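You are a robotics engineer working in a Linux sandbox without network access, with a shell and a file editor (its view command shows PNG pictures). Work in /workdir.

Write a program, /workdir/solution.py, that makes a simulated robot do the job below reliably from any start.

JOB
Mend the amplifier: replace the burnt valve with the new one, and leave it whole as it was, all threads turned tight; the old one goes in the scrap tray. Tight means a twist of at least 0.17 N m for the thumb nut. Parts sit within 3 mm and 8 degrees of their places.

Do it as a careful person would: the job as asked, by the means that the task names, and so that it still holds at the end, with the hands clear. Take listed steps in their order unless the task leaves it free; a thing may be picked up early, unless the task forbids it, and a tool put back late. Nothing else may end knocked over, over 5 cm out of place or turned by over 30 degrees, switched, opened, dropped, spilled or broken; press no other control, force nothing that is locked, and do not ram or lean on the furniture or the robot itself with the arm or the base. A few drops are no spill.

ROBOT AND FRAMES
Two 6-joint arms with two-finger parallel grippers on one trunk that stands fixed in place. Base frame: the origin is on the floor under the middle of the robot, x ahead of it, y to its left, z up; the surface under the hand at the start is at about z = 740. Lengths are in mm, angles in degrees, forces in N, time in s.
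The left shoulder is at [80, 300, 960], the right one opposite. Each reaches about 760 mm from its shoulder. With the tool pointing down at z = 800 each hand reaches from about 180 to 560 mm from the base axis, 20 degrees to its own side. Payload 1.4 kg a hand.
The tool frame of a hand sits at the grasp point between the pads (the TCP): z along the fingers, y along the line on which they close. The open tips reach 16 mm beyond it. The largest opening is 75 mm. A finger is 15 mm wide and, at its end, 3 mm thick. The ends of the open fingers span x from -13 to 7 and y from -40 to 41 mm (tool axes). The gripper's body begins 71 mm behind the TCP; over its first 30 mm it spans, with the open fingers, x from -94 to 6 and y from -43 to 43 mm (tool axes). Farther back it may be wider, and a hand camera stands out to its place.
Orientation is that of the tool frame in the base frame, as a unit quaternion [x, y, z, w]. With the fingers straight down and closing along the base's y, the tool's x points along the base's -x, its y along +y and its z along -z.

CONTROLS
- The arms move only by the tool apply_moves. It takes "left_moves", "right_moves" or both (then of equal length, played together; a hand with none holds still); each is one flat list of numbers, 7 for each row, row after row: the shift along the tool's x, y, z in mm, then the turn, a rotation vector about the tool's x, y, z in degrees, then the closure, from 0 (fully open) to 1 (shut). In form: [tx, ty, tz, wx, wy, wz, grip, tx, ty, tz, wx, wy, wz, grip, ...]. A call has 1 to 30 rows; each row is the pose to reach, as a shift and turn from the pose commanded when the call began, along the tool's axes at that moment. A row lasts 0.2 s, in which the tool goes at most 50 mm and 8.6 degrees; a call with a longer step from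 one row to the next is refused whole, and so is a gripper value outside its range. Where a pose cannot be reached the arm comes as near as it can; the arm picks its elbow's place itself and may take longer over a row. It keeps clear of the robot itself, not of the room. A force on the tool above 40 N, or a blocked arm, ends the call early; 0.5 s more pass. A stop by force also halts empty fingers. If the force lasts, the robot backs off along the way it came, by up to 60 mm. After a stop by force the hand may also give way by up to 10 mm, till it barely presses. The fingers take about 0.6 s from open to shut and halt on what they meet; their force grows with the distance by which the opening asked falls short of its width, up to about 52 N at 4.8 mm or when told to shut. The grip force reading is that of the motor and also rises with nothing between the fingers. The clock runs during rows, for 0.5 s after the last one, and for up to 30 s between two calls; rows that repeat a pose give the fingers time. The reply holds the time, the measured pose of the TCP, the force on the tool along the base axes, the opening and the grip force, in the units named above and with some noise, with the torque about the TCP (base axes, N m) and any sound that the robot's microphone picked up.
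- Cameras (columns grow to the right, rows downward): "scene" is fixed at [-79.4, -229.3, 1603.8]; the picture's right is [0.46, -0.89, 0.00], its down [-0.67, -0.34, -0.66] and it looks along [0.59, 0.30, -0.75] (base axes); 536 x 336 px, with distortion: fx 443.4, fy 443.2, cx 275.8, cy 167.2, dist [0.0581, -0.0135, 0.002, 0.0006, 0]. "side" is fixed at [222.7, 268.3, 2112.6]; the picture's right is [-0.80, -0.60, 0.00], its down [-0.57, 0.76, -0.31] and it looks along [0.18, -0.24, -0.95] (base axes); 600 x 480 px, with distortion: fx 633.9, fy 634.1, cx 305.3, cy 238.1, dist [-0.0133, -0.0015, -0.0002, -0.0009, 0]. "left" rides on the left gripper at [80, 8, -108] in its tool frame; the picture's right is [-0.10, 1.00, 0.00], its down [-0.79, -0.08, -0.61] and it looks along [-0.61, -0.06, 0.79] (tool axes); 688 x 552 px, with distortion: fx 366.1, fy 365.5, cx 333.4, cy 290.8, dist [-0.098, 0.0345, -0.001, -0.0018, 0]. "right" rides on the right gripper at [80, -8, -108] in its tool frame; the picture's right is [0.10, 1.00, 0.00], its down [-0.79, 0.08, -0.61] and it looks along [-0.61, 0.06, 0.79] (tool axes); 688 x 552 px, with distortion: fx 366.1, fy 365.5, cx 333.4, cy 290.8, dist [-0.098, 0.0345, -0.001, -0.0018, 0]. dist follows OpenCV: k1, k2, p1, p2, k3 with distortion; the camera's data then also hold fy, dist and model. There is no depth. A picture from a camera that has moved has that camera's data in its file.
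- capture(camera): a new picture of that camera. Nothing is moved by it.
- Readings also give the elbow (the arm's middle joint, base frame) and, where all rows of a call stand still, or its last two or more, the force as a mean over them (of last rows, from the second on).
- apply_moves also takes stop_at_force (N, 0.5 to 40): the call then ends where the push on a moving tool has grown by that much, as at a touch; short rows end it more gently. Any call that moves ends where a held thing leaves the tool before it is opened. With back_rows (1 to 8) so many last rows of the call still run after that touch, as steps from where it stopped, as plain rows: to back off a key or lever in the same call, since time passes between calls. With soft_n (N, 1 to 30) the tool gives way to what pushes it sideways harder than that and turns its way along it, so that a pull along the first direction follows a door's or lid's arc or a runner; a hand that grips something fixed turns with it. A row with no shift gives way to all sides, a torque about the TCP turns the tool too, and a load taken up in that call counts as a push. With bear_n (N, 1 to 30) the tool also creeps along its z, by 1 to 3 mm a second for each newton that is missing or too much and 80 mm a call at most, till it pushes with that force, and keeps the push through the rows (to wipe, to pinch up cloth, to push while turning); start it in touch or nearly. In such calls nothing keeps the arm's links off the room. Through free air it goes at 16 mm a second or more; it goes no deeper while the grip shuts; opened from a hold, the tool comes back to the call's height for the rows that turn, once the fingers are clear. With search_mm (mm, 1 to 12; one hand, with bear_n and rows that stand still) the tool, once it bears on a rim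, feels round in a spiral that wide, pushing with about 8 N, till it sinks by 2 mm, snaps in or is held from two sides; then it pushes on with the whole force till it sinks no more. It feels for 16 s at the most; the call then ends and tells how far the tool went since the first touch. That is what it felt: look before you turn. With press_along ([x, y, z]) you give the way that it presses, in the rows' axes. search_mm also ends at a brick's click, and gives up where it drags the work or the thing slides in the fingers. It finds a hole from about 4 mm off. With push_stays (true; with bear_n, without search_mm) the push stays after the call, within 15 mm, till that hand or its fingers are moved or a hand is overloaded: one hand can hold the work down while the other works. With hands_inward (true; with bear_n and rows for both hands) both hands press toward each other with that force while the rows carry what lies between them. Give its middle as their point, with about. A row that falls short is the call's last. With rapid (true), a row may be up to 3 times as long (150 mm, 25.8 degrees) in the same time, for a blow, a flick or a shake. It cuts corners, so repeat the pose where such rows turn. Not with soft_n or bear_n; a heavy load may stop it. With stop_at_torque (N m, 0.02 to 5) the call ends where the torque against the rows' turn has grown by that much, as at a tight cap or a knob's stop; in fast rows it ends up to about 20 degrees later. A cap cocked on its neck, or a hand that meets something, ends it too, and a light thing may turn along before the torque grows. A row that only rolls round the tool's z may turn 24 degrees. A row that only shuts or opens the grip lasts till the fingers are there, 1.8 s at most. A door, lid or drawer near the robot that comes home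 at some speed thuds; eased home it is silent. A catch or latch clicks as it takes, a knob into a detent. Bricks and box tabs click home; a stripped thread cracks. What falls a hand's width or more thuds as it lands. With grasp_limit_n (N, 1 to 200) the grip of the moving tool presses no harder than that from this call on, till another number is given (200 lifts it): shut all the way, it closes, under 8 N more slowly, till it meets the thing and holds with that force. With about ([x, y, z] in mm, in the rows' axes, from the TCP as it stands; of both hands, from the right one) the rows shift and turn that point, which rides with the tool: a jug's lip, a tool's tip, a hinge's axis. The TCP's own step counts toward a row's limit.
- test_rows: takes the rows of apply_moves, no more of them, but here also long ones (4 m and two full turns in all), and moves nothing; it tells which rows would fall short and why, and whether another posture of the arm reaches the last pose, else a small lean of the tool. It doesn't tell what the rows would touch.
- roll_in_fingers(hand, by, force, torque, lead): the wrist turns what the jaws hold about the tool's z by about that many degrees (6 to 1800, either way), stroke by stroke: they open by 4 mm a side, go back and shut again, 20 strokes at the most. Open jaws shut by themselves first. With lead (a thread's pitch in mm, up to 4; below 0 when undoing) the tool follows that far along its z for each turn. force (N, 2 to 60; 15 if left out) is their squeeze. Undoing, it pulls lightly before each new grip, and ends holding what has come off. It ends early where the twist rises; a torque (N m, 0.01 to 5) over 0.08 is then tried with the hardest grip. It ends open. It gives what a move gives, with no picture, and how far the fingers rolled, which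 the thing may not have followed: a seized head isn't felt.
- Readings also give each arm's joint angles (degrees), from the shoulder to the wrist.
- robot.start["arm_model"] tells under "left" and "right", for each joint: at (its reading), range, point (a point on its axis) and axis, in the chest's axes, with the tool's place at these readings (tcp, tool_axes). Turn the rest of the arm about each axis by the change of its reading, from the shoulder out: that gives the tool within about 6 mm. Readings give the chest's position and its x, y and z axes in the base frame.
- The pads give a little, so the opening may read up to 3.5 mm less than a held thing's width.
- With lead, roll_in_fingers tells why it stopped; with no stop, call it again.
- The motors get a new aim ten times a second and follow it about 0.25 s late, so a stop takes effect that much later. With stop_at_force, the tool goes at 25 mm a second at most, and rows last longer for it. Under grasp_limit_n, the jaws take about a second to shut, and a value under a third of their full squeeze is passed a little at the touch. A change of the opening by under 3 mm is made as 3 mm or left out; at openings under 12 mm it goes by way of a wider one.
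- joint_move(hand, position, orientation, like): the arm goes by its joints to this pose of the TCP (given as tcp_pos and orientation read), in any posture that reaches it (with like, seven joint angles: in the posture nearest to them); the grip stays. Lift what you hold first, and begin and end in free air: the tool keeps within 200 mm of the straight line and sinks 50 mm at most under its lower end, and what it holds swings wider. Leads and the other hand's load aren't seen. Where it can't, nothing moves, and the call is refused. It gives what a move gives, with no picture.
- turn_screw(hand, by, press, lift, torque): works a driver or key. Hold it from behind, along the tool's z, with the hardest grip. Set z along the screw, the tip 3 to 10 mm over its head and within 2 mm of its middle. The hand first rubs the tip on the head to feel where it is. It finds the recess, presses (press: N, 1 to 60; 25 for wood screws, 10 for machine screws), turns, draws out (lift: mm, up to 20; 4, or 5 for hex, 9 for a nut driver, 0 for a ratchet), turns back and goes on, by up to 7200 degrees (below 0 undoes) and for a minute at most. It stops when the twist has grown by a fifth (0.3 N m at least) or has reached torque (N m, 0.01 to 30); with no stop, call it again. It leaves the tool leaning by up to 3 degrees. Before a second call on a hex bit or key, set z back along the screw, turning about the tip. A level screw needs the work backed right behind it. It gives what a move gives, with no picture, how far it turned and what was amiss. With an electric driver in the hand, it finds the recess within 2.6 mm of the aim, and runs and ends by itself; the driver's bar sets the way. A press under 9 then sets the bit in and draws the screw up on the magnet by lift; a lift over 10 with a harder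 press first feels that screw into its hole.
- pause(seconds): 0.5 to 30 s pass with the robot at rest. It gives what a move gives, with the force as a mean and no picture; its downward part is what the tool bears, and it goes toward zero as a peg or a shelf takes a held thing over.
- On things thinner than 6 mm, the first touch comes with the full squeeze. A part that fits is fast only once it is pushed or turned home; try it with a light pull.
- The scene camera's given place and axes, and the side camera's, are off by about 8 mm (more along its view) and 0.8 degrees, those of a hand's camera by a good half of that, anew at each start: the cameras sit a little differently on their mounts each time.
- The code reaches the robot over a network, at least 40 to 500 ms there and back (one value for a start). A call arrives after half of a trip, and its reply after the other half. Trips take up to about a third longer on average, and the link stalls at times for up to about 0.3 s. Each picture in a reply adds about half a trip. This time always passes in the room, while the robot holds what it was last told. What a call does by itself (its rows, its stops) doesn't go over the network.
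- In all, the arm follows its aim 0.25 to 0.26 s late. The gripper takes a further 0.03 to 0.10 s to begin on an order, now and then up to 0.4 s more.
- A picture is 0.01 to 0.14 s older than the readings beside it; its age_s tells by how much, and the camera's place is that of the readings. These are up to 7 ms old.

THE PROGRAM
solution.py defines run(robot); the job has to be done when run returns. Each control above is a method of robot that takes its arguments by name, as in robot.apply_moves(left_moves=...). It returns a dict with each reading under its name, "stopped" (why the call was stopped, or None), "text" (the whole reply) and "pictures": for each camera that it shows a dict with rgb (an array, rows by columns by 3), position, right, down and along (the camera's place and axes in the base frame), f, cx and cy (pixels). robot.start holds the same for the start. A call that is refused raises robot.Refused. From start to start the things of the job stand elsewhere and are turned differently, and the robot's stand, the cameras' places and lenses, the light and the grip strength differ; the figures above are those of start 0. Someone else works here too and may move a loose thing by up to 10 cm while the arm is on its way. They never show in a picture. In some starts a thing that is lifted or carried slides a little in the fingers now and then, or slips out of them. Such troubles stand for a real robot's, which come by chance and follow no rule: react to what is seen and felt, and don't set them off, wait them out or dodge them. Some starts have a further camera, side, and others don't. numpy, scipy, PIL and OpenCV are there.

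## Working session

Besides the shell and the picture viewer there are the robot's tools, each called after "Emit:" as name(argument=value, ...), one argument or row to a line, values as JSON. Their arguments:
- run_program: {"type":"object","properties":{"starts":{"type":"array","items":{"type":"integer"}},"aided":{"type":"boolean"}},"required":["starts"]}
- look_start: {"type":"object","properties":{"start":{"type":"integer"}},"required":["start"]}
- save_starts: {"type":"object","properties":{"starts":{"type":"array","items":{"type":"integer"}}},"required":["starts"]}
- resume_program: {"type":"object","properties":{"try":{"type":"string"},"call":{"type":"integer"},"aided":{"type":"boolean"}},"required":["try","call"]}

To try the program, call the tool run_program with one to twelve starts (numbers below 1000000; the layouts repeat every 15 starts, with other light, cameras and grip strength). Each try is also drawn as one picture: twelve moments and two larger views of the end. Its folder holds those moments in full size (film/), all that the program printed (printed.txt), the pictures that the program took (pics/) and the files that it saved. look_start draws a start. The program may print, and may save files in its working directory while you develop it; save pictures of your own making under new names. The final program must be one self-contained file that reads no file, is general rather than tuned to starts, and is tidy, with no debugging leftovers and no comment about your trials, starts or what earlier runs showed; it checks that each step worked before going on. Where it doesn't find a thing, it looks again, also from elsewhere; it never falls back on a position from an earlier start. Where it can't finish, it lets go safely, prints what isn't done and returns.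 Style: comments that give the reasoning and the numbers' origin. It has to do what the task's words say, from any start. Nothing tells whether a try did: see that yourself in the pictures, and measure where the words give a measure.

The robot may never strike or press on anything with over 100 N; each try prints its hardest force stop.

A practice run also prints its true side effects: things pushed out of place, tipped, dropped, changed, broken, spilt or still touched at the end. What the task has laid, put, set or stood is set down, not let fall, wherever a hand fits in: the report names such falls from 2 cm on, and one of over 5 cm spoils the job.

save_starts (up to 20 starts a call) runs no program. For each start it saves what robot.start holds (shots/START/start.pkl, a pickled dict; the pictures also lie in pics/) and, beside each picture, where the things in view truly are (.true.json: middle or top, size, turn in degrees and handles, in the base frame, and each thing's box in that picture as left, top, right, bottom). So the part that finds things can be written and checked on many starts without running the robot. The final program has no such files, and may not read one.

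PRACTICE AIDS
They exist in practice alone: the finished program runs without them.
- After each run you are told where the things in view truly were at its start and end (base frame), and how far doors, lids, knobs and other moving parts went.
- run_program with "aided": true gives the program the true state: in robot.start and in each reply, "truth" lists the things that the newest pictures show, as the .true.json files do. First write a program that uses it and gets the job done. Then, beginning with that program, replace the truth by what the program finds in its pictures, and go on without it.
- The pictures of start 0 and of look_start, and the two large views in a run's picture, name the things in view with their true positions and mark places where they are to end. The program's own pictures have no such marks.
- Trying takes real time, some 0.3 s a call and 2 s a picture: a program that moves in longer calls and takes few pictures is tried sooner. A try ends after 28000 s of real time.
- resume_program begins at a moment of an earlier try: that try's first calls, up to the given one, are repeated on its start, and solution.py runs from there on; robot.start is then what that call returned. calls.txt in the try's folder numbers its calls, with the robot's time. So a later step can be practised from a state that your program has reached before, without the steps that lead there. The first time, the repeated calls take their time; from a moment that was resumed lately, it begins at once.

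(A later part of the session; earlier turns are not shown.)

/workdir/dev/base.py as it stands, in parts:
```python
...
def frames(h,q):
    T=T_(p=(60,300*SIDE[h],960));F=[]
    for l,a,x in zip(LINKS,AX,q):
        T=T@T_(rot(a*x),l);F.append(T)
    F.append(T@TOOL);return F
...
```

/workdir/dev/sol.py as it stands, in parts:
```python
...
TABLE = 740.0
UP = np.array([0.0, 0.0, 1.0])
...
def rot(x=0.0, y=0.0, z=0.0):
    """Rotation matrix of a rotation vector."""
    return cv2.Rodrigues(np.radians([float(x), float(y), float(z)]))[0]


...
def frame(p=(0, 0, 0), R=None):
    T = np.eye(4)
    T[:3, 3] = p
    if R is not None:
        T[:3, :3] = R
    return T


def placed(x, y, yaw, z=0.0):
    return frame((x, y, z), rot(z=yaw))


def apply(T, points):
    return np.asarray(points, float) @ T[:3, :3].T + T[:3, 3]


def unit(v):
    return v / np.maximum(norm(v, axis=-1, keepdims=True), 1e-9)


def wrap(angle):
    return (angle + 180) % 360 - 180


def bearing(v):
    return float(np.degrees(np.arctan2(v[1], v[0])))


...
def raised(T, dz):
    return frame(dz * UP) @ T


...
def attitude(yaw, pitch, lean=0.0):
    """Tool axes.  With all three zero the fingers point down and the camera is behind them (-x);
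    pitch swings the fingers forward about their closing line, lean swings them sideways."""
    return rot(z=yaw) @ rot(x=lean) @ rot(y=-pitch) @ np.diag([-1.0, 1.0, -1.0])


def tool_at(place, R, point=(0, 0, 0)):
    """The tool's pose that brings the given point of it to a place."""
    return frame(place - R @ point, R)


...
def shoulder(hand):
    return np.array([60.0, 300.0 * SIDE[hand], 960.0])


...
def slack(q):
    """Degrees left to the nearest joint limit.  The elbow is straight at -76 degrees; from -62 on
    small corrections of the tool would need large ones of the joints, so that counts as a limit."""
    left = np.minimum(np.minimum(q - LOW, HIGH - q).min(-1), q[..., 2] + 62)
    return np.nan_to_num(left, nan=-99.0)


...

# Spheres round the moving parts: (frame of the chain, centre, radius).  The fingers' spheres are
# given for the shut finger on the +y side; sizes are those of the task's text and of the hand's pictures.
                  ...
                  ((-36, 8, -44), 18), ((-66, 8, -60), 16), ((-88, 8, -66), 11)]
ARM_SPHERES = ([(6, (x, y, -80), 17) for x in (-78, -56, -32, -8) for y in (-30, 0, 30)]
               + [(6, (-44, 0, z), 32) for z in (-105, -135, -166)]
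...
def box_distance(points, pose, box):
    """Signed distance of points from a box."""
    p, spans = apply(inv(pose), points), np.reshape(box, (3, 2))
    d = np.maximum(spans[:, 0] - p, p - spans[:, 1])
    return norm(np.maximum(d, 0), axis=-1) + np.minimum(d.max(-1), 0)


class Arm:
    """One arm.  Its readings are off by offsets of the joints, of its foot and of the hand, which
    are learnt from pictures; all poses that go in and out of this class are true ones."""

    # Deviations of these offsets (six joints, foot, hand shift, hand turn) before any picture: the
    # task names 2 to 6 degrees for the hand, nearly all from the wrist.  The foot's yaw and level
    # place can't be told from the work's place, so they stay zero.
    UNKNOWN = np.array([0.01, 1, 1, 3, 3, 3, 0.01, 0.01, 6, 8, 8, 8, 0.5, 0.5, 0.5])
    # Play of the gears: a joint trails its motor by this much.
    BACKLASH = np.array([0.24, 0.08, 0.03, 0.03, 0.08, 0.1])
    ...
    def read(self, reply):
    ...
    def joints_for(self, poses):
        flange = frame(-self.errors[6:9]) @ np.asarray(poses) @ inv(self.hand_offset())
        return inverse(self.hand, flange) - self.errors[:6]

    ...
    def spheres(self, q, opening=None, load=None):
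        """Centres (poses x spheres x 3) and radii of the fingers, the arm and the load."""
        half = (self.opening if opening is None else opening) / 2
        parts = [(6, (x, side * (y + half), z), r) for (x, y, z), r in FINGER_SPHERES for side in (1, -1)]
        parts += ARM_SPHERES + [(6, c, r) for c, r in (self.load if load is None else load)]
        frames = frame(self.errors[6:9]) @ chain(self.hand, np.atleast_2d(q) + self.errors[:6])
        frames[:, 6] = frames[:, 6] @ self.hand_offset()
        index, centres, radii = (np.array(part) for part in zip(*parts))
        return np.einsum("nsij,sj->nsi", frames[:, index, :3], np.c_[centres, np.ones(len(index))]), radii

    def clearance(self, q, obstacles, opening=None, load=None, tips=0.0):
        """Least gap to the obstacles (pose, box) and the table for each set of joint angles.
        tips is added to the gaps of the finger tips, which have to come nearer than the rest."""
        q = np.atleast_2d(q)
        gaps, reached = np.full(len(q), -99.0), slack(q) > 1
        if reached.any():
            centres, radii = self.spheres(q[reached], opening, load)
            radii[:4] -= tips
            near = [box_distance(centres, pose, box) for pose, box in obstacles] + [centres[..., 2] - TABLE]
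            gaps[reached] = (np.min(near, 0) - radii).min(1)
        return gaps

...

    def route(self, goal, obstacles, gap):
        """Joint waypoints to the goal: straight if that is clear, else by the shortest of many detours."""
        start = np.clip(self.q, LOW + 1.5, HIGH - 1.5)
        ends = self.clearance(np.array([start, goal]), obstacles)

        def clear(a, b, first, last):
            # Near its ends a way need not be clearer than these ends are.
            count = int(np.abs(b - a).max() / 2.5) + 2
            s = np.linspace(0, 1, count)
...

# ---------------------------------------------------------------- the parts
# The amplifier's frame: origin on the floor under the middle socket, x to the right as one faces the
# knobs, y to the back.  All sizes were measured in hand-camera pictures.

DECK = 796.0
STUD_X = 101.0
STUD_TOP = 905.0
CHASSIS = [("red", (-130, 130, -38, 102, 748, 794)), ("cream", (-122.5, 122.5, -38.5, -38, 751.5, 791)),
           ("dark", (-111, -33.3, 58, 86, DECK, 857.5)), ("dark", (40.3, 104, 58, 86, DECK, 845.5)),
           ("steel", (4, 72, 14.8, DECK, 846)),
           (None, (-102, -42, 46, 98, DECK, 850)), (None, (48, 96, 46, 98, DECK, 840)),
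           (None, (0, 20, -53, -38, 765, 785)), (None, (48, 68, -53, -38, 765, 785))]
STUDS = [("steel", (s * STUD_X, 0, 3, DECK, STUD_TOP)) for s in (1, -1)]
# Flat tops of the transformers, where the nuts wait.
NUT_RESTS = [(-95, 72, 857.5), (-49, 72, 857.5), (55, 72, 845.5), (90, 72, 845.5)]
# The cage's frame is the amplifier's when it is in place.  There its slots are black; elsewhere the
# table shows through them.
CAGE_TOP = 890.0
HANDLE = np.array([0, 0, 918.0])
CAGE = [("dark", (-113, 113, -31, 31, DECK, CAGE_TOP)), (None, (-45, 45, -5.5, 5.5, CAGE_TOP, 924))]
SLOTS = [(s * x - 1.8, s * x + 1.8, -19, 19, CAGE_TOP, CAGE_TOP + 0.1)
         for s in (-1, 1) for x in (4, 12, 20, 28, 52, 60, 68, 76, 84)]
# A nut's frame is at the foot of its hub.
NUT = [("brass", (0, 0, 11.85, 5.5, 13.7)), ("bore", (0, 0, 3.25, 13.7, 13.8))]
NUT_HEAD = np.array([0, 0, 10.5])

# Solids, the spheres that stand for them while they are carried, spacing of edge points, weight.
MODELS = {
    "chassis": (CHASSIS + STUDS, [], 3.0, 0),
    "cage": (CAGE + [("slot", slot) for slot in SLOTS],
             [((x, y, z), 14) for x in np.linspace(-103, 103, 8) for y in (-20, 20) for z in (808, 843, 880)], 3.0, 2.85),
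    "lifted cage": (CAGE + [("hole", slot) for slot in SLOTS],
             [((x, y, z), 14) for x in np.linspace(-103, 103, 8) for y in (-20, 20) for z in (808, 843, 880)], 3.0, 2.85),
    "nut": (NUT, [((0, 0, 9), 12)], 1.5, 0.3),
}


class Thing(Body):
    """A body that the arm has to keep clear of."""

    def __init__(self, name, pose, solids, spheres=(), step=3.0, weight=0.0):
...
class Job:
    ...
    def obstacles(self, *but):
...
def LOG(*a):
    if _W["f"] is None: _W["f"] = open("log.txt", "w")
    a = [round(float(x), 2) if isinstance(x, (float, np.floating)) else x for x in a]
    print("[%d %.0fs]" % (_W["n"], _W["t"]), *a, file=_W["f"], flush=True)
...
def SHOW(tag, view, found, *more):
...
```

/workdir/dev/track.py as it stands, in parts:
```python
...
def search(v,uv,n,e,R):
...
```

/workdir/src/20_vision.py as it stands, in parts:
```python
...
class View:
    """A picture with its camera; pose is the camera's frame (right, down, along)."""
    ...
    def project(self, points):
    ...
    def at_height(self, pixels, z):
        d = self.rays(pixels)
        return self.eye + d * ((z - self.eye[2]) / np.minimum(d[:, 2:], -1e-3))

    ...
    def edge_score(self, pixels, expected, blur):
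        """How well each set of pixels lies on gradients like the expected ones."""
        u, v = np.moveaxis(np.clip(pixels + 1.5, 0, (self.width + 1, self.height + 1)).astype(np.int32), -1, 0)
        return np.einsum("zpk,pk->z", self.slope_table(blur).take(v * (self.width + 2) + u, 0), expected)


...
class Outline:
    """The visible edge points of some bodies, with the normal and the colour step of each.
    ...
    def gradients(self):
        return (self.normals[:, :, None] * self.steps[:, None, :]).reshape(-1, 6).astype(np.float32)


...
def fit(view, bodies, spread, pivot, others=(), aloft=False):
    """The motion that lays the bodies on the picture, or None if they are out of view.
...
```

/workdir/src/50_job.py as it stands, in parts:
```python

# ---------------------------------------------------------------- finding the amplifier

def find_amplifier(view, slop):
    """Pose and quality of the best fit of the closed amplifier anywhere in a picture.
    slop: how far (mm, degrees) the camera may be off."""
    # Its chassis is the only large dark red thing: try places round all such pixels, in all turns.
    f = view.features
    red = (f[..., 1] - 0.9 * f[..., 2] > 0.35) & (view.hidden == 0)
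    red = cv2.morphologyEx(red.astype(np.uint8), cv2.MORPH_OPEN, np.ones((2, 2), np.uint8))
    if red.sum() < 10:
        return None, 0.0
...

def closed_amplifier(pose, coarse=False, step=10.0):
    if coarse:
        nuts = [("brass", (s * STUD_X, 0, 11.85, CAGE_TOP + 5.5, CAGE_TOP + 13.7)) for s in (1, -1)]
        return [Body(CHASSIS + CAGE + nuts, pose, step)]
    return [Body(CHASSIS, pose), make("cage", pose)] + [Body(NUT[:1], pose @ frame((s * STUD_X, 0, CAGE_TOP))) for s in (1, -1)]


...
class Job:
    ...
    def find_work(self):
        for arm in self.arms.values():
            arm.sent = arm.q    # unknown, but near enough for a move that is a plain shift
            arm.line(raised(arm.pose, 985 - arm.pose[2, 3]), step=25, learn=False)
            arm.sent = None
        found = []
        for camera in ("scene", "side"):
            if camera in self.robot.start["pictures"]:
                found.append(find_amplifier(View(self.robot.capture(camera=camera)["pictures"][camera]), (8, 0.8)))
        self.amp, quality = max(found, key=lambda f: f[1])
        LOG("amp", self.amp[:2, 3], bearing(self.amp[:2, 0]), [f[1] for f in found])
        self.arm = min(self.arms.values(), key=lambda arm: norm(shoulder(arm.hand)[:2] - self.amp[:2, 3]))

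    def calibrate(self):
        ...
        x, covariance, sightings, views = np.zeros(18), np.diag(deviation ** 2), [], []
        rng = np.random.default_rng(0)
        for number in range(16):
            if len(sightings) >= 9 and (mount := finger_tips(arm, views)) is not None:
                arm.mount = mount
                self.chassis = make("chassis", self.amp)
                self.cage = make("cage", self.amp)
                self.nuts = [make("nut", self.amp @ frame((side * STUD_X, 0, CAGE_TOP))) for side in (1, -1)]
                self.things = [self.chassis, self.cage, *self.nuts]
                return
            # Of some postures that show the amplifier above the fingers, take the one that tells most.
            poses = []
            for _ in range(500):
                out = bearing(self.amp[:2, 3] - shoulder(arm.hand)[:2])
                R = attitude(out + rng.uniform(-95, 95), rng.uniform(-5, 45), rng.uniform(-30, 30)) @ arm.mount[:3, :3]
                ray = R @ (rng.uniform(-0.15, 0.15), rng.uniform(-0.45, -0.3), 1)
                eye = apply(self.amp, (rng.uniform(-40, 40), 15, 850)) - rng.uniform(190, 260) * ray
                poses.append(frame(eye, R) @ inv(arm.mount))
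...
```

View /workdir/v/a.png

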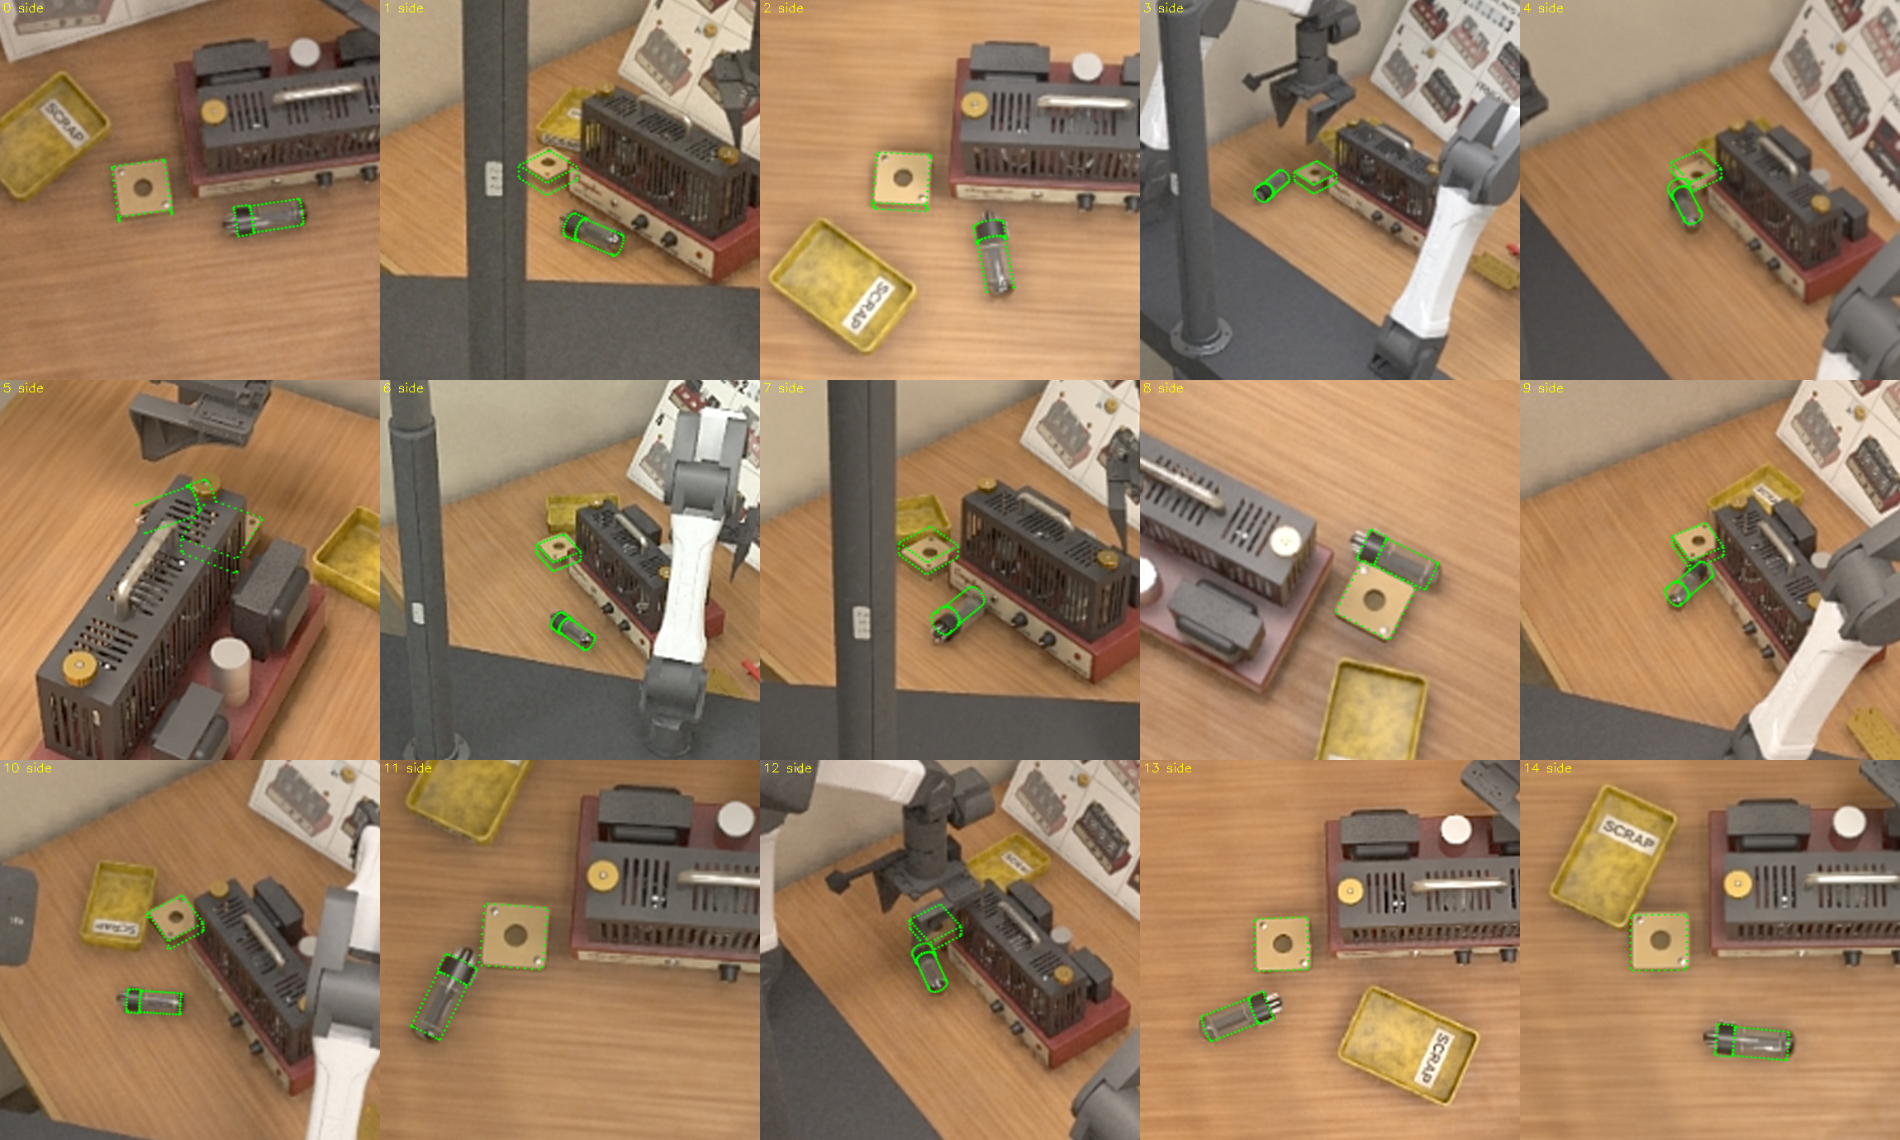

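```bash
cd /workdir && python3 - <<'E'
p='src/30_arm.py'
s=open(p).read()
a=s.index('# Spheres round the moving parts');b=s.index('ARM_SPHERES =')
s=s[:a]+'''# Spheres round the moving parts; sizes are those of the task's text and of the hand's pictures.
# The shut finger on the +y side is a wedge: at each z of the tool, its far edge (x) and half its thickness.
FINGER_ROWS = [(14.5, -6, 1.5), (8, -10.5, 2.1), (0, -16, 2.7), (-10, -23, 3.5), (-20, -30, 5), (-32, -42, 6.7),
               (-46, -64, 8.7), (-60, -97, 11)]
FINGER_SPHERES = [((x, r, z), r) for z, far, r in FINGER_ROWS for x in np.linspace(6 - r, far + r, 4)]
# The hand and the arm: (frame of the chain, centre, radius).
'''+s[b:]
a=s.index('    def clearance(');b=s.index('    def route(')
s=s[:a]+'''    def gaps(self, q, obstacles, opening=None, load=None):
        """Gap of each sphere to the obstacles (pose, box) and the table, for each set of joint angles."""
        q = np.atleast_2d(q)
        reached = slack(q) > 1
        centres, radii = self.spheres(q[reached], opening, load)
        gaps = np.full((len(q), len(radii)), -99.0)
        gaps[reached] = distance(centres, obstacles, centres[..., 2] - TABLE) - radii
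        return gaps

    def clearance(self, q, obstacles, opening=None):
        return self.gaps(q, obstacles, opening).min(1)

    def merit(self, poses, obstacles, opening):
        """How good poses are to work in: 1 with room to spare; 0 or less with the finger tips 1.5 mm
        from an obstacle, the rest of the fingers 3 mm, the arm 7 mm, or a joint 3 degrees from its limit."""
        q = self.joints_for(poses).reshape(-1, 6)
        gaps = np.split(self.gaps(q, obstacles, opening, []), [len(FINGER_SPHERES), 2 * len(FINGER_SPHERES)], 1)
        spare = [(gaps[0].min(1) - 1.5) / 2.5, (gaps[1].min(1) - 3) / 4, (gaps[2].min(1) - 7) / 7, (slack(q) - 3) / 5]
        return 1 - np.exp(-np.maximum(spare, -3)).sum(0).reshape(np.shape(poses)[:-2])

'''+s[b:]
s=s.replace('''class Arm:
''','''def distance(points, obstacles, cap=100.0):
    """Distance of points from the nearest of the obstacles (pose, box), but no more than cap."""
    least = np.minimum(cap, np.full(points.shape[:-1], 100.0))
    for pose, box in obstacles:
        spans = np.reshape(box, (3, 2))
        offset = points - apply(pose, spans.mean(1))
        near = np.einsum("...i,...i->...", offset, offset) < (np.maximum(least, 0) + norm(np.diff(spans)) / 2) ** 2
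        least[near] = np.minimum(least[near], box_distance(points[near], pose, box))
    return least


class Arm:
''',1)
s=s.replace('''        return np.einsum("nsij,sj->nsi", frames[:, index, :3], np.c_[centres, np.ones(len(index))]), radii''','''        spread = np.zeros((len(index), 7, 4))
        spread[np.arange(len(index)), index] = np.c_[centres, np.ones(len(index))]
        return spread.reshape(-1, 28) @ frames[:, :, :3].swapaxes(2, 3).reshape(-1, 28, 3), radii''')
open(p,'w').write(s)

open('src/40_parts.py','w').write('''
# ---------------------------------------------------------------- the parts
# The amplifier's frame: origin on the floor under the middle socket, x to the right as one faces the
# knobs, y to the back.  All sizes were measured in hand-camera pictures.

DECK = 796.0
CHASSIS = [("red", (-130, 130, -38, 102, 748, 794)), ("cream", (-122.5, 122.5, -38.5, -38, 751.5, 791)),
           ("dark", (-111, -33.3, 58, 86, DECK, 857.5)), ("dark", (40.3, 104, 58, 86, DECK, 845.5)),
           ("steel", (4, 72, 14.8, DECK, 846)),
           (None, (-102, -42, 46, 98, DECK, 850)), (None, (48, 96, 46, 98, DECK, 840)),
           (None, (0, 20, -53, -38, 765, 785)), (None, (48, 68, -53, -38, 765, 785))]
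# Under the cage: two posts that end in studs, three sockets with a dot in front, two sound valves.
STUD_X = 101.0
STUD_TOP = 905.0
SOCKET = 799.0
INSIDE = ([("steel", (x, 0, r, z0, z1)) for x in (-STUD_X, STUD_X) for r, z0, z1 in ((4.5, DECK, 888), (3, 888, STUD_TOP))]
          + [("steel", (x, 0, 18, DECK, SOCKET)) for x in (-60, 0, 60)]
          + [("white", (x, -22, 1.8, DECK, DECK + 0.1)) for x in (-60, 0, 60)]
          + [(None, (-60, 0, 15.5, SOCKET, 857)), (None, (60, 0, 17, SOCKET, 867))])
# Flat tops of the transformers, where the nuts wait.
NUT_RESTS = [(-95, 72, 857.5), (-49, 72, 857.5), (55, 72, 845.5), (90, 72, 845.5)]

# The cage's frame is the amplifier's when it is in place.
CAGE_TOP = 890.0
HANDLE = np.array([0, 0, 918.0])
CAGE = [("dark", (-113, 113, -31, 31, DECK, CAGE_TOP)), (None, (-45, 45, -5.5, 5.5, CAGE_TOP, 924))]
SLOTS = [("slot", (s * x - 1.8, s * x + 1.8, -19, 19, CAGE_TOP, CAGE_TOP + 0.1))
         for s in (-1, 1) for x in (4, 12, 20, 28, 52, 60, 68, 76, 84)]

# A nut's frame is at the foot of its hub.
NUT = [("brass", (0, 0, 11.85, 5.5, 13.7)), ("bore", (0, 0, 3.25, 13.7, 13.8))]
NUT_HEAD = np.array([0, 0, 10.5])

# A valve's frame is at the bottom of its base, z toward the dome, the white line on the -y side.
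SPIGOT = 14.0
VALVE_MIDDLE = np.array([0, 0, 32.0])
VALVE_FOOT = [("black", (0, 0, 15.5, 0, 17)), ("black", (0, 0, 3.9, -SPIGOT, 0))]
NEW_VALVE = VALVE_FOOT + [("glass", (0, 0, 14.2, 17, 68)), (None, (0, 0, 12, 68, 77))]
BURNT_VALVE = VALVE_FOOT + [("bore", (0, 0, 14.2, 17, 68)), (None, (0, 0, 12, 68, 77))]
VALVE_SPHERES = [((0, 0, -5), 10)] + [((0, 0, z), 15.5) for z in (9, 27, 45, 63)]

# The block with a hole in which a valve can stand, and the scrap tray.
STAND_TOP = 760.0
STAND = [("ply", (-28, 28, -28, 28, TABLE, STAND_TOP)), ("hole", (0, 0, 10.5, STAND_TOP, STAND_TOP + 0.1))]
TRAY_FLOOR = 744.0
TRAY = [("yellow", (-42.5, 42.5, -65, 65, TABLE, 766))]
TRAY_WALLS = [(x, x + 3, -65, 65, TABLE, 766) for x in (-42.5, 39.5)] + [(-42.5, 42.5, y, y + 3, TABLE, 766) for y in (-65, 62)]

# Solids, the spheres that stand for them while they are carried, spacing of edge points, weight.
MODELS = {
    "chassis": (CHASSIS + INSIDE, [], 2.5, 0),
    "cage": (CAGE + SLOTS, [((x, y, z), 14) for x in np.linspace(-103, 103, 8) for y in (-20, 20) for z in (808, 843, 880)], 3.0, 2.85),
    "nut": (NUT, [((0, 0, 9), 12)], 1.5, 0.3),
    "new valve": (NEW_VALVE, VALVE_SPHERES, 1.5, 0.4),
    "burnt valve": (BURNT_VALVE, VALVE_SPHERES, 1.5, 0.4),
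    "stand": (STAND, [], 2.0, 0),
    "tray": (TRAY, [], 3.0, 0),
}


class Thing(Body):
    """A body that the arm has to keep clear of."""

    def __init__(self, name, pose, solids, spheres=(), step=3.0, weight=0.0):
        super().__init__(solids, pose, step)
        self.name, self.spheres, self.weight = name, spheres, weight

    def boxes(self):
        sizes = [s if len(s) == 6 else (s[0] - s[2], s[0] + s[2], s[1] - s[2], s[1] + s[2], s[3], s[4])
                 for _, s in self.solids]
        return [(self.pose, s) for s in sizes if s[5] - s[4] > 1]

    def load(self, grasp):
        """Its spheres in the tool frame; grasp is its pose there."""
        return [(apply(grasp, centre), radius) for centre, radius in self.spheres]

    def room(self, poses, obstacles):
        """Its gap to the obstacles in each of the poses."""
        centres, radii = (np.array(part) for part in zip(*self.spheres))
        points = centres @ poses[..., :3, :3].swapaxes(-1, -2) + poses[..., None, :3, 3]
        return (distance(points, obstacles) - radii).min(-1)


def make(name, pose):
    return Thing(name, pose, *MODELS[name])


def lying(x, y, yaw):
    """A valve on the table, its dome toward yaw.  The base is wider than the glass, so the dome is lower."""
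    return frame((x, y, TABLE + 15.3), rot(z=yaw) @ rot(y=91.4)) @ frame(-VALVE_MIDDLE)
''')
E
python3 build.py && cd dev && cat > lay.py <<'E'
from sol import *
import pickle,json,glob,time
class Fake:
    def __init__(s,st): s.start=st
def layout(s,stage='closed'):
    st=pickle.load(open(f'/workdir/shots/{s}/start.pkl','rb'))
    th={}
    for f in glob.glob(f'/workdir/shots/{s}/pics/*.true.json'):
        for t in json.load(open(f))['things']: th[t['name']]=t
    c=th['valve cage'];job=Job(Fake(st));job.amp=amp=placed(*c['centre'][:2],c['yaw'])
    job.arm=min(job.arms.values(), key=lambda arm: norm(shoulder(arm.hand)[:2] - job.amp[:2, 3]))
    for a in job.arms.values(): a.q=a.joints_for(raised(a.pose,985-a.pose[2,3]))
    n=th['new valve'];t=th.get('scrap tray',th.get('amp scrap'))
    job.chassis=make('chassis',amp);job.cage=make('cage',amp);job.stand=make('stand',amp@placed(-181,-23,0))
    job.new=make('new valve',lying(*n['centre'][:2],n['yaw']+82));job.old=make('burnt valve',raised(amp,SOCKET))
    job.tray=make('tray',placed(*t.get('centre',t.get('top'))[:2],t['yaw']))
    job.nuts=[make("nut", amp @ frame((side * STUD_X, 0, CAGE_TOP))) for side in (1, -1)]
    job.things=[job.chassis,job.stand,job.new,job.old,job.tray]+([job.cage]+job.nuts if stage=='closed' else [])
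    return job,th
E
cat > p1.py <<'E'
from lay import *
G=np.array([-2,0,8.])
def hold(yaw,pitch,h): return tool_at(h*UP,attitude(yaw,pitch),G)
def back(T,d=45):
    T=T.copy();T[...,:3,3]+=d*unit(UP-T[...,:3,2]);return T
for s in range(15):
  out=[]
  for stage in('closed','open'):
    job,th=layout(s,stage);arm=job.arm;V=job.new.pose;t=time.time()
    ob=job.obstacles(job.new);res=[]
    for pitches in (range(50,73,3),range(-62,-38,3)):
        best=(-9,)
        for p in pitches:
          for h in (40,48,56):
            H=np.array([hold(y,p,h) for y in range(0,360,6)])
            S=raised(job.stand.pose,STAND_TOP)@H
            ms=arm.merit(np.stack([S,raised(S,25),back(S)],1),ob,36).min(1)
            P=V@H;ok=P[:,2,2]<-.4
            m=arm.merit(np.stack([P[ok],back(P[ok])],1),ob,36).min(1)
            if min(m.max(),ms.max())>best[0]: best=(round(min(m.max(),ms.max()),2),round(m.max(),2),round(ms.max(),2),p,h)
        res.append(best)
    out.append(' '.join(str([float(x) for x in r]) for r in res))
  print(s,*out,sep=' | ')
E
python3 p1.py
```

```text
0 | [-9.0] [-1.05, -1.05, 0.36, -62.0, 40.0] | [-9.0] [-0.33, -0.33, 0.36, -62.0, 40.0]
1 | [-9.0] [-1.01, -1.01, 0.36, -62.0, 40.0] | [-9.0] [-0.49, -0.49, 0.36, -62.0, 40.0]
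2 | [0.77, 0.77, 0.85, 65.0, 56.0] [0.63, 0.63, 0.7, -53.0, 56.0] | [0.77, 0.77, 0.95, 65.0, 56.0] [0.63, 0.63, 0.7, -53.0, 56.0]
3 | [0.5, 0.5, 0.52, 65.0, 40.0] [-9.0] | [0.5, 0.5, 0.52, 65.0, 40.0] [-9.0]
4 | [-0.07, -0.07, 0.56, 71.0, 56.0] [-0.13, -0.13, -0.09, -62.0, 40.0] | [0.52, 0.52, 0.56, 71.0, 56.0] [0.52, 0.54, 0.52, -56.0, 48.0]
5 | [0.42, 0.42, 0.99, 59.0, 56.0] [0.34, 0.54, 0.34, -47.0, 40.0] | [0.42, 0.42, 0.99, 59.0, 56.0] [0.34, 0.54, 0.34, -47.0, 40.0]
6 | [-9.0] [0.55, 0.55, 0.77, -59.0, 40.0] | [-9.0] [0.63, 0.63, 0.85, -62.0, 48.0]
7 | [-9.0] [-9.0] | [-9.0] [-9.0]
8 | [-9.0] [-9.0] | [-9.0] [-9.0]
9 | [-9.0] [-9.0] | [-9.0] [-9.0]
10 | [-9.0] [-9.0] | [-9.0] [-9.0]
11 | [-6.59, -6.59, -3.34, 71.0, 40.0] [-4.34, -4.34, 0.36, -62.0, 40.0] | [-6.59, -6.59, -3.34, 71.0, 40.0] [-4.34, -4.34, 0.36, -62.0, 40.0]
12 | [0.04, 0.04, 0.98, 62.0, 56.0] [-0.47, -0.47, -0.1, -62.0, 40.0] | [0.55, 0.56, 0.55, 71.0, 56.0] [0.27, 0.39, 0.27, -59.0, 40.0]
13 | [-9.0] [-9.0] | [-9.0] [-9.0]
14 | [-9.0] [0.71, 0.71, 0.77, -59.0, 40.0] | [-9.0] [0.71, 0.71, 0.77, -59.0, 40.0]
```

```bash
cd /workdir/dev && cat > p2.py <<'E'
from lay import *
G=np.array([-2,0,8.])
def hold(yaw,pitch,h): return tool_at(h*UP,attitude(yaw,pitch),G)
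def back(T,d=45):
    T=T.copy();T[...,:3,3]+=d*unit(UP-T[...,:3,2]);return T
ps=(-62,-53,-45,0,15,30,53,59,65,71)
print(ps)
for s in range(15):
  out=[]
  for stage in('closed','open'):
    job,th=layout(s,stage);arm=job.arm;V=job.new.pose;t=time.time()
    ob=job.obstacles(job.new);res=[]
    for p in ps:
        H=np.array([hold(y,p,h) for y in range(0,360,6) for h in (45,56)])
        S=raised(job.stand.pose,STAND_TOP)@H
        ms=arm.merit(np.stack([S,raised(S,25),back(S)],1),ob,36).min(1)
        res.append('%5.2f'%max(ms.max(),-1))
    out.append(' '.join(res))
  print('%2d %3.0f'%(s,norm(job.stand.pose[:2,3]-shoulder(arm.hand)[:2])),*out,sep=' | ')
E
python3 p2.py
```

```text
(-62, -53, -45, 0, 15, 30, 53, 59, 65, 71)
 0 550 |  0.95  0.97  0.96 -1.00 -1.00  0.72  0.94  0.96  0.94  0.54 |  0.95  0.97  0.96 -1.00 -1.00  0.96  0.99  0.99  0.95  0.56
 1 550 |  0.95  0.97  0.96 -1.00 -1.00  0.72  0.94  0.96  0.94  0.54 |  0.95  0.97  0.96 -1.00 -1.00  0.96  0.99  0.99  0.95  0.56
 2 564 | -1.00  0.70  0.86 -1.00 -1.00  0.62  0.96  0.91  0.85  0.55 | -1.00  0.70  0.86 -1.00 -1.00  0.95  0.99  0.98  0.95  0.56
 3 388 | -1.00 -0.26  0.57  0.99  0.90  0.98  1.00  0.99  0.95  0.56 | -1.00 -0.26  0.57  0.99  0.98  0.99  1.00  0.99  0.95  0.56
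 4 404 | -0.09  0.70  0.88  0.98  0.90  0.97  1.00  0.99  0.95  0.56 | -0.09  0.70  0.88  0.99  0.98  0.99  1.00  0.99  0.95  0.56
 5 388 | -1.00 -0.26  0.57  0.99  0.90  0.98  1.00  0.99  0.95  0.56 | -1.00 -0.26  0.57  0.99  0.98  0.99  1.00  0.99  0.95  0.56
 6 550 |  0.95  0.97  0.96 -1.00 -1.00  0.72  0.94  0.96  0.94  0.54 |  0.95  0.97  0.96 -1.00 -1.00  0.96  0.99  0.99  0.95  0.56
 7 550 |  0.95  0.97  0.96 -1.00 -1.00  0.72  0.94  0.96  0.94  0.54 |  0.95  0.97  0.96 -1.00 -1.00  0.96  0.99  0.99  0.95  0.56
 8 550 |  0.95  0.97  0.96 -1.00 -1.00  0.72  0.94  0.96  0.94  0.54 |  0.95  0.97  0.96 -1.00 -1.00  0.96  0.99  0.99  0.95  0.56
 9 518 |  0.95  0.97  0.97  0.64  0.89  0.92  0.98  0.99  0.94  0.55 |  0.95  0.97  0.97  0.69  0.96  0.98  0.99  0.99  0.95  0.56
10 550 | -1.00  0.83  0.96 -1.00 -1.00  0.72  0.94  0.96  0.94  0.54 | -1.00  0.83  0.96 -1.00 -1.00  0.96  0.99  0.99  0.95  0.56
11 550 |  0.95  0.97  0.96 -1.00 -1.00  0.72  0.94  0.96  0.94  0.54 |  0.95  0.97  0.96 -1.00 -1.00  0.96  0.99  0.99  0.95  0.56
12 343 | -0.10  0.71  0.81  0.99  0.90  0.98  0.99  0.99  0.94  0.55 | -0.10  0.71  0.81  0.99  0.98  0.99  0.99  0.99  0.94  0.55
13 550 |  0.41  0.91  0.96 -1.00 -1.00  0.72  0.94  0.96  0.93  0.51 |  0.41  0.91  0.96 -1.00 -1.00  0.96  0.99  0.97  0.94  0.51
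14 550 |  0.95  0.97  0.96 -1.00 -1.00  0.72  0.94  0.96  0.94  0.54 |  0.95  0.97  0.96 -1.00 -1.00  0.96  0.99  0.99  0.95  0.56
```

```bash
cd /workdir && python3 - <<'E'
p='src/50_job.py'
s=open(p).read()
a=s.index('def find_amplifier');b=s.index('def closed_amplifier')
s=s[:a]+'''def search(view, spots, model, footprint, share, turns, cell, spread, others=()):
    """The best fit (x, y, yaw, quality) of model(x, y, yaw) on the table, or None.  It is tried in all
    turns wherever spots of its colour cover the given share of its footprint."""
    low = np.array([50.0, -850.0])
    grid = np.histogram2d(*spots[:, :2].T, bins=[np.arange(low[0], 950, cell), np.arange(low[1], 850, cell)])[0]
    grid = (grid > 0).astype(np.float32)
    half = int(1.3 * np.abs(footprint).max() / cell) + 1
    tried = []
    for yaw in turns:
        corners = apply(placed(0, 0, yaw), [(footprint[i], footprint[j], 0) for i, j in ((0, 2), (1, 2), (1, 3), (0, 3))])
        kernel = np.zeros((2 * half + 1, 2 * half + 1), np.float32)
        cv2.fillConvexPoly(kernel, np.int32(corners[:, 1::-1] / cell + half + 0.5), 1)
        cover = cv2.filter2D(grid, -1, kernel / kernel.sum(), borderType=cv2.BORDER_CONSTANT)
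        cells = np.argwhere(cover > share)
        # Places that lie near each other share one outline.
        for block in np.unique(cells // 28, axis=0):
            places = low + cell * (cells[(cells // 28 == block).all(1)] + 0.5)
            middle = places.mean(0)
            outline = Outline(view, model(*middle, yaw), border=100)
            if len(outline.points) > 12:
                pixels = view.project(outline.points + np.c_[places - middle, 0 * places[:, 0]][:, None])
                blur = 2 if cell * view.K[0, 0] < 4 * norm(outline.points[0] - view.eye) else 4
                score = view.edge_score(pixels, outline.gradients(), blur) / np.sqrt(len(outline.points))
                tried.append((score.max(), *places[score.argmax()], yaw))
    fits = []
    for _, x, y, yaw in sorted(tried, reverse=True)[:8]:
        bodies = model(x, y, yaw)
        pivot = Outline(view, bodies, border=100).points.mean(0)
        found = fit(view, bodies, spread, pivot, others)
        if found:
            pose = found.motion @ placed(x, y, yaw)
            # With little of the outline in view, a good match means little.
            quality = found.support / max(found.seen.sum(), 0.6 * len(Outline(view, bodies, border=300).points), 12)
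            fits.append((quality, *apply(pose, pivot[2] * UP)[:2], bearing(pose[:2, 0]), found))
    if not fits:
        return None
    quality, x, y, yaw, found = max(fits, key=lambda f: f[0])
    SHOW("search", view, found)
    return x, y, yaw, quality


def find_amplifier(view):
    """Its chassis is the only large dark red thing.  The camera may be off by 8 mm and 0.8 degrees."""
    f = view.features
    red = (f[..., 1] - 0.9 * f[..., 2] > 0.35) & (view.hidden == 0)
    red = cv2.morphologyEx(red.astype(np.uint8), cv2.MORPH_OPEN, np.ones((2, 2), np.uint8))
    if not red.any():
        return None
    return search(view, view.at_height(np.argwhere(red)[:, ::-1], DECK - 10),
                  lambda x, y, yaw: closed_amplifier(placed(x, y, yaw), coarse=True), (-135, 135, -43, 107), 0.08,
                  range(0, 360, 6), 7.0, [8, 8, 8, 0.8, 0.8, 3])


'''+s[b:]
s=s.replace("def closed_amplifier(pose, coarse=False, step=10.0):","def closed_amplifier(pose, coarse=False, step=7.0):")
s=s.replace("# ---------------------------------------------------------------- finding the amplifier","# ---------------------------------------------------------------- finding things")
s=s.replace('''                found.append(find_amplifier(View(self.robot.capture(camera=camera)["pictures"][camera]), (8, 0.8)))
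        self.amp, quality = max(found, key=lambda f: f[1])
        LOG("amp", self.amp[:2, 3], bearing(self.amp[:2, 0]), [f[1] for f in found])
''','''                found.append(find_amplifier(View(self.robot.capture(camera=camera)["pictures"][camera])))
        self.amp = placed(*max(filter(None, found), key=lambda f: f[3])[:3])
        LOG("amp", found)
''')
s=s.replace('''                self.things = [self.chassis, self.cage, *self.nuts]
''','''                self.old = make("burnt valve", raised(self.amp, SOCKET))
                self.things = [self.chassis, self.cage, self.old, *self.nuts]
''')
open(p,'w').write(s)
E
python3 build.py; cd dev; cat > t7.py <<'E'
from lay import *
import os;os.chdir('/tmp')
import sys
for s in map(int,sys.argv[1:]):
    job,th=layout(s);o=[]
    for c in('scene','side'):
        if c in job.robot.start['pictures']:
            t=time.time();r=find_amplifier(View(job.robot.start['pictures'][c]))
            o.append((c,r and (np.array(r[:2])-job.amp[:2,3]).round(),r and round(wrap(r[2]-bearing(job.amp[:2,0])),1),r and round(r[3],2),round(time.time()-t,1)))
    print(s,*o)
E
(python3 t7.py 0 1 2 3 4 5 6 7 & python3 t7.py 8 9 10 11 12 13 14; wait) | sed 's/np.float64//g; s/array//g' | sort -n
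```

```text
0 ('scene', ([23.,  3.]), 0.7, (0.47), 5.7) ('side', ([-15.,  11.]), -0.0, (0.43), 10.3)
1 ('scene', ([8., 3.]), 0.2, (0.46), 6.0) ('side', ([3., 4.]), -0.1, (0.42), 5.4)
2 ('scene', ([-1., 10.]), 0.4, (0.32), 6.1) ('side', ([-6., -1.]), 0.0, (0.44), 7.3)
3 ('scene', ([ -3., -11.]), 0.1, (0.44), 6.2) ('side', ([-0.,  3.]), -0.5, (0.29), 2.9)
4 ('scene', ([-10.,  -9.]), 0.2, (0.45), 6.9) ('side', ([ -4., -12.]), -0.4, (0.41), 6.8)
5 ('scene', ([ 5., -5.]), -0.7, (0.4), 5.9) ('side', ([-2., -3.]), -0.1, (0.42), 7.0)
6 ('scene', ([20., 19.]), 0.4, (0.47), 5.1) ('side', ([16., -3.]), -0.2, (0.33), 2.9)
7 ('scene', ([8., 7.]), 0.5, (0.45), 5.2) ('side', ([-28., -14.]), -0.5, (0.38), 4.5)
8 ('scene', ([10., -2.]), -0.4, (0.42), 5.7) ('side', ([4., 2.]), -0.2, (0.32), 5.6)
9 ('scene', ([19.,  7.]), -0.4, (0.36), 3.8) ('side', ([ 0., -2.]), -0.3, (0.3), 3.9)
10 ('scene', ([-16.,  16.]), 1.4, (0.33), 5.8) ('side', ([-2., 18.]), 0.1, (0.36), 7.4)
11 ('scene', ([-11.,   4.]), 0.8, (0.44), 5.5) ('side', ([-5., -7.]), 0.1, (0.49), 7.0)
12 ('scene', ([ 8., -7.]), -0.5, (0.4), 8.9) ('side', ([-7.,  2.]), -0.1, (0.4), 7.9)
13 ('scene', ([-9., -6.]), 0.4, (0.48), 4.5) ('side', ([2., 9.]), -0.1, (0.45), 7.8)
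14 ('scene', ([-2., -0.]), 0.4, (0.48), 5.0) ('side', ([ 4., -5.]), -0.1, (0.44), 8.1)
```

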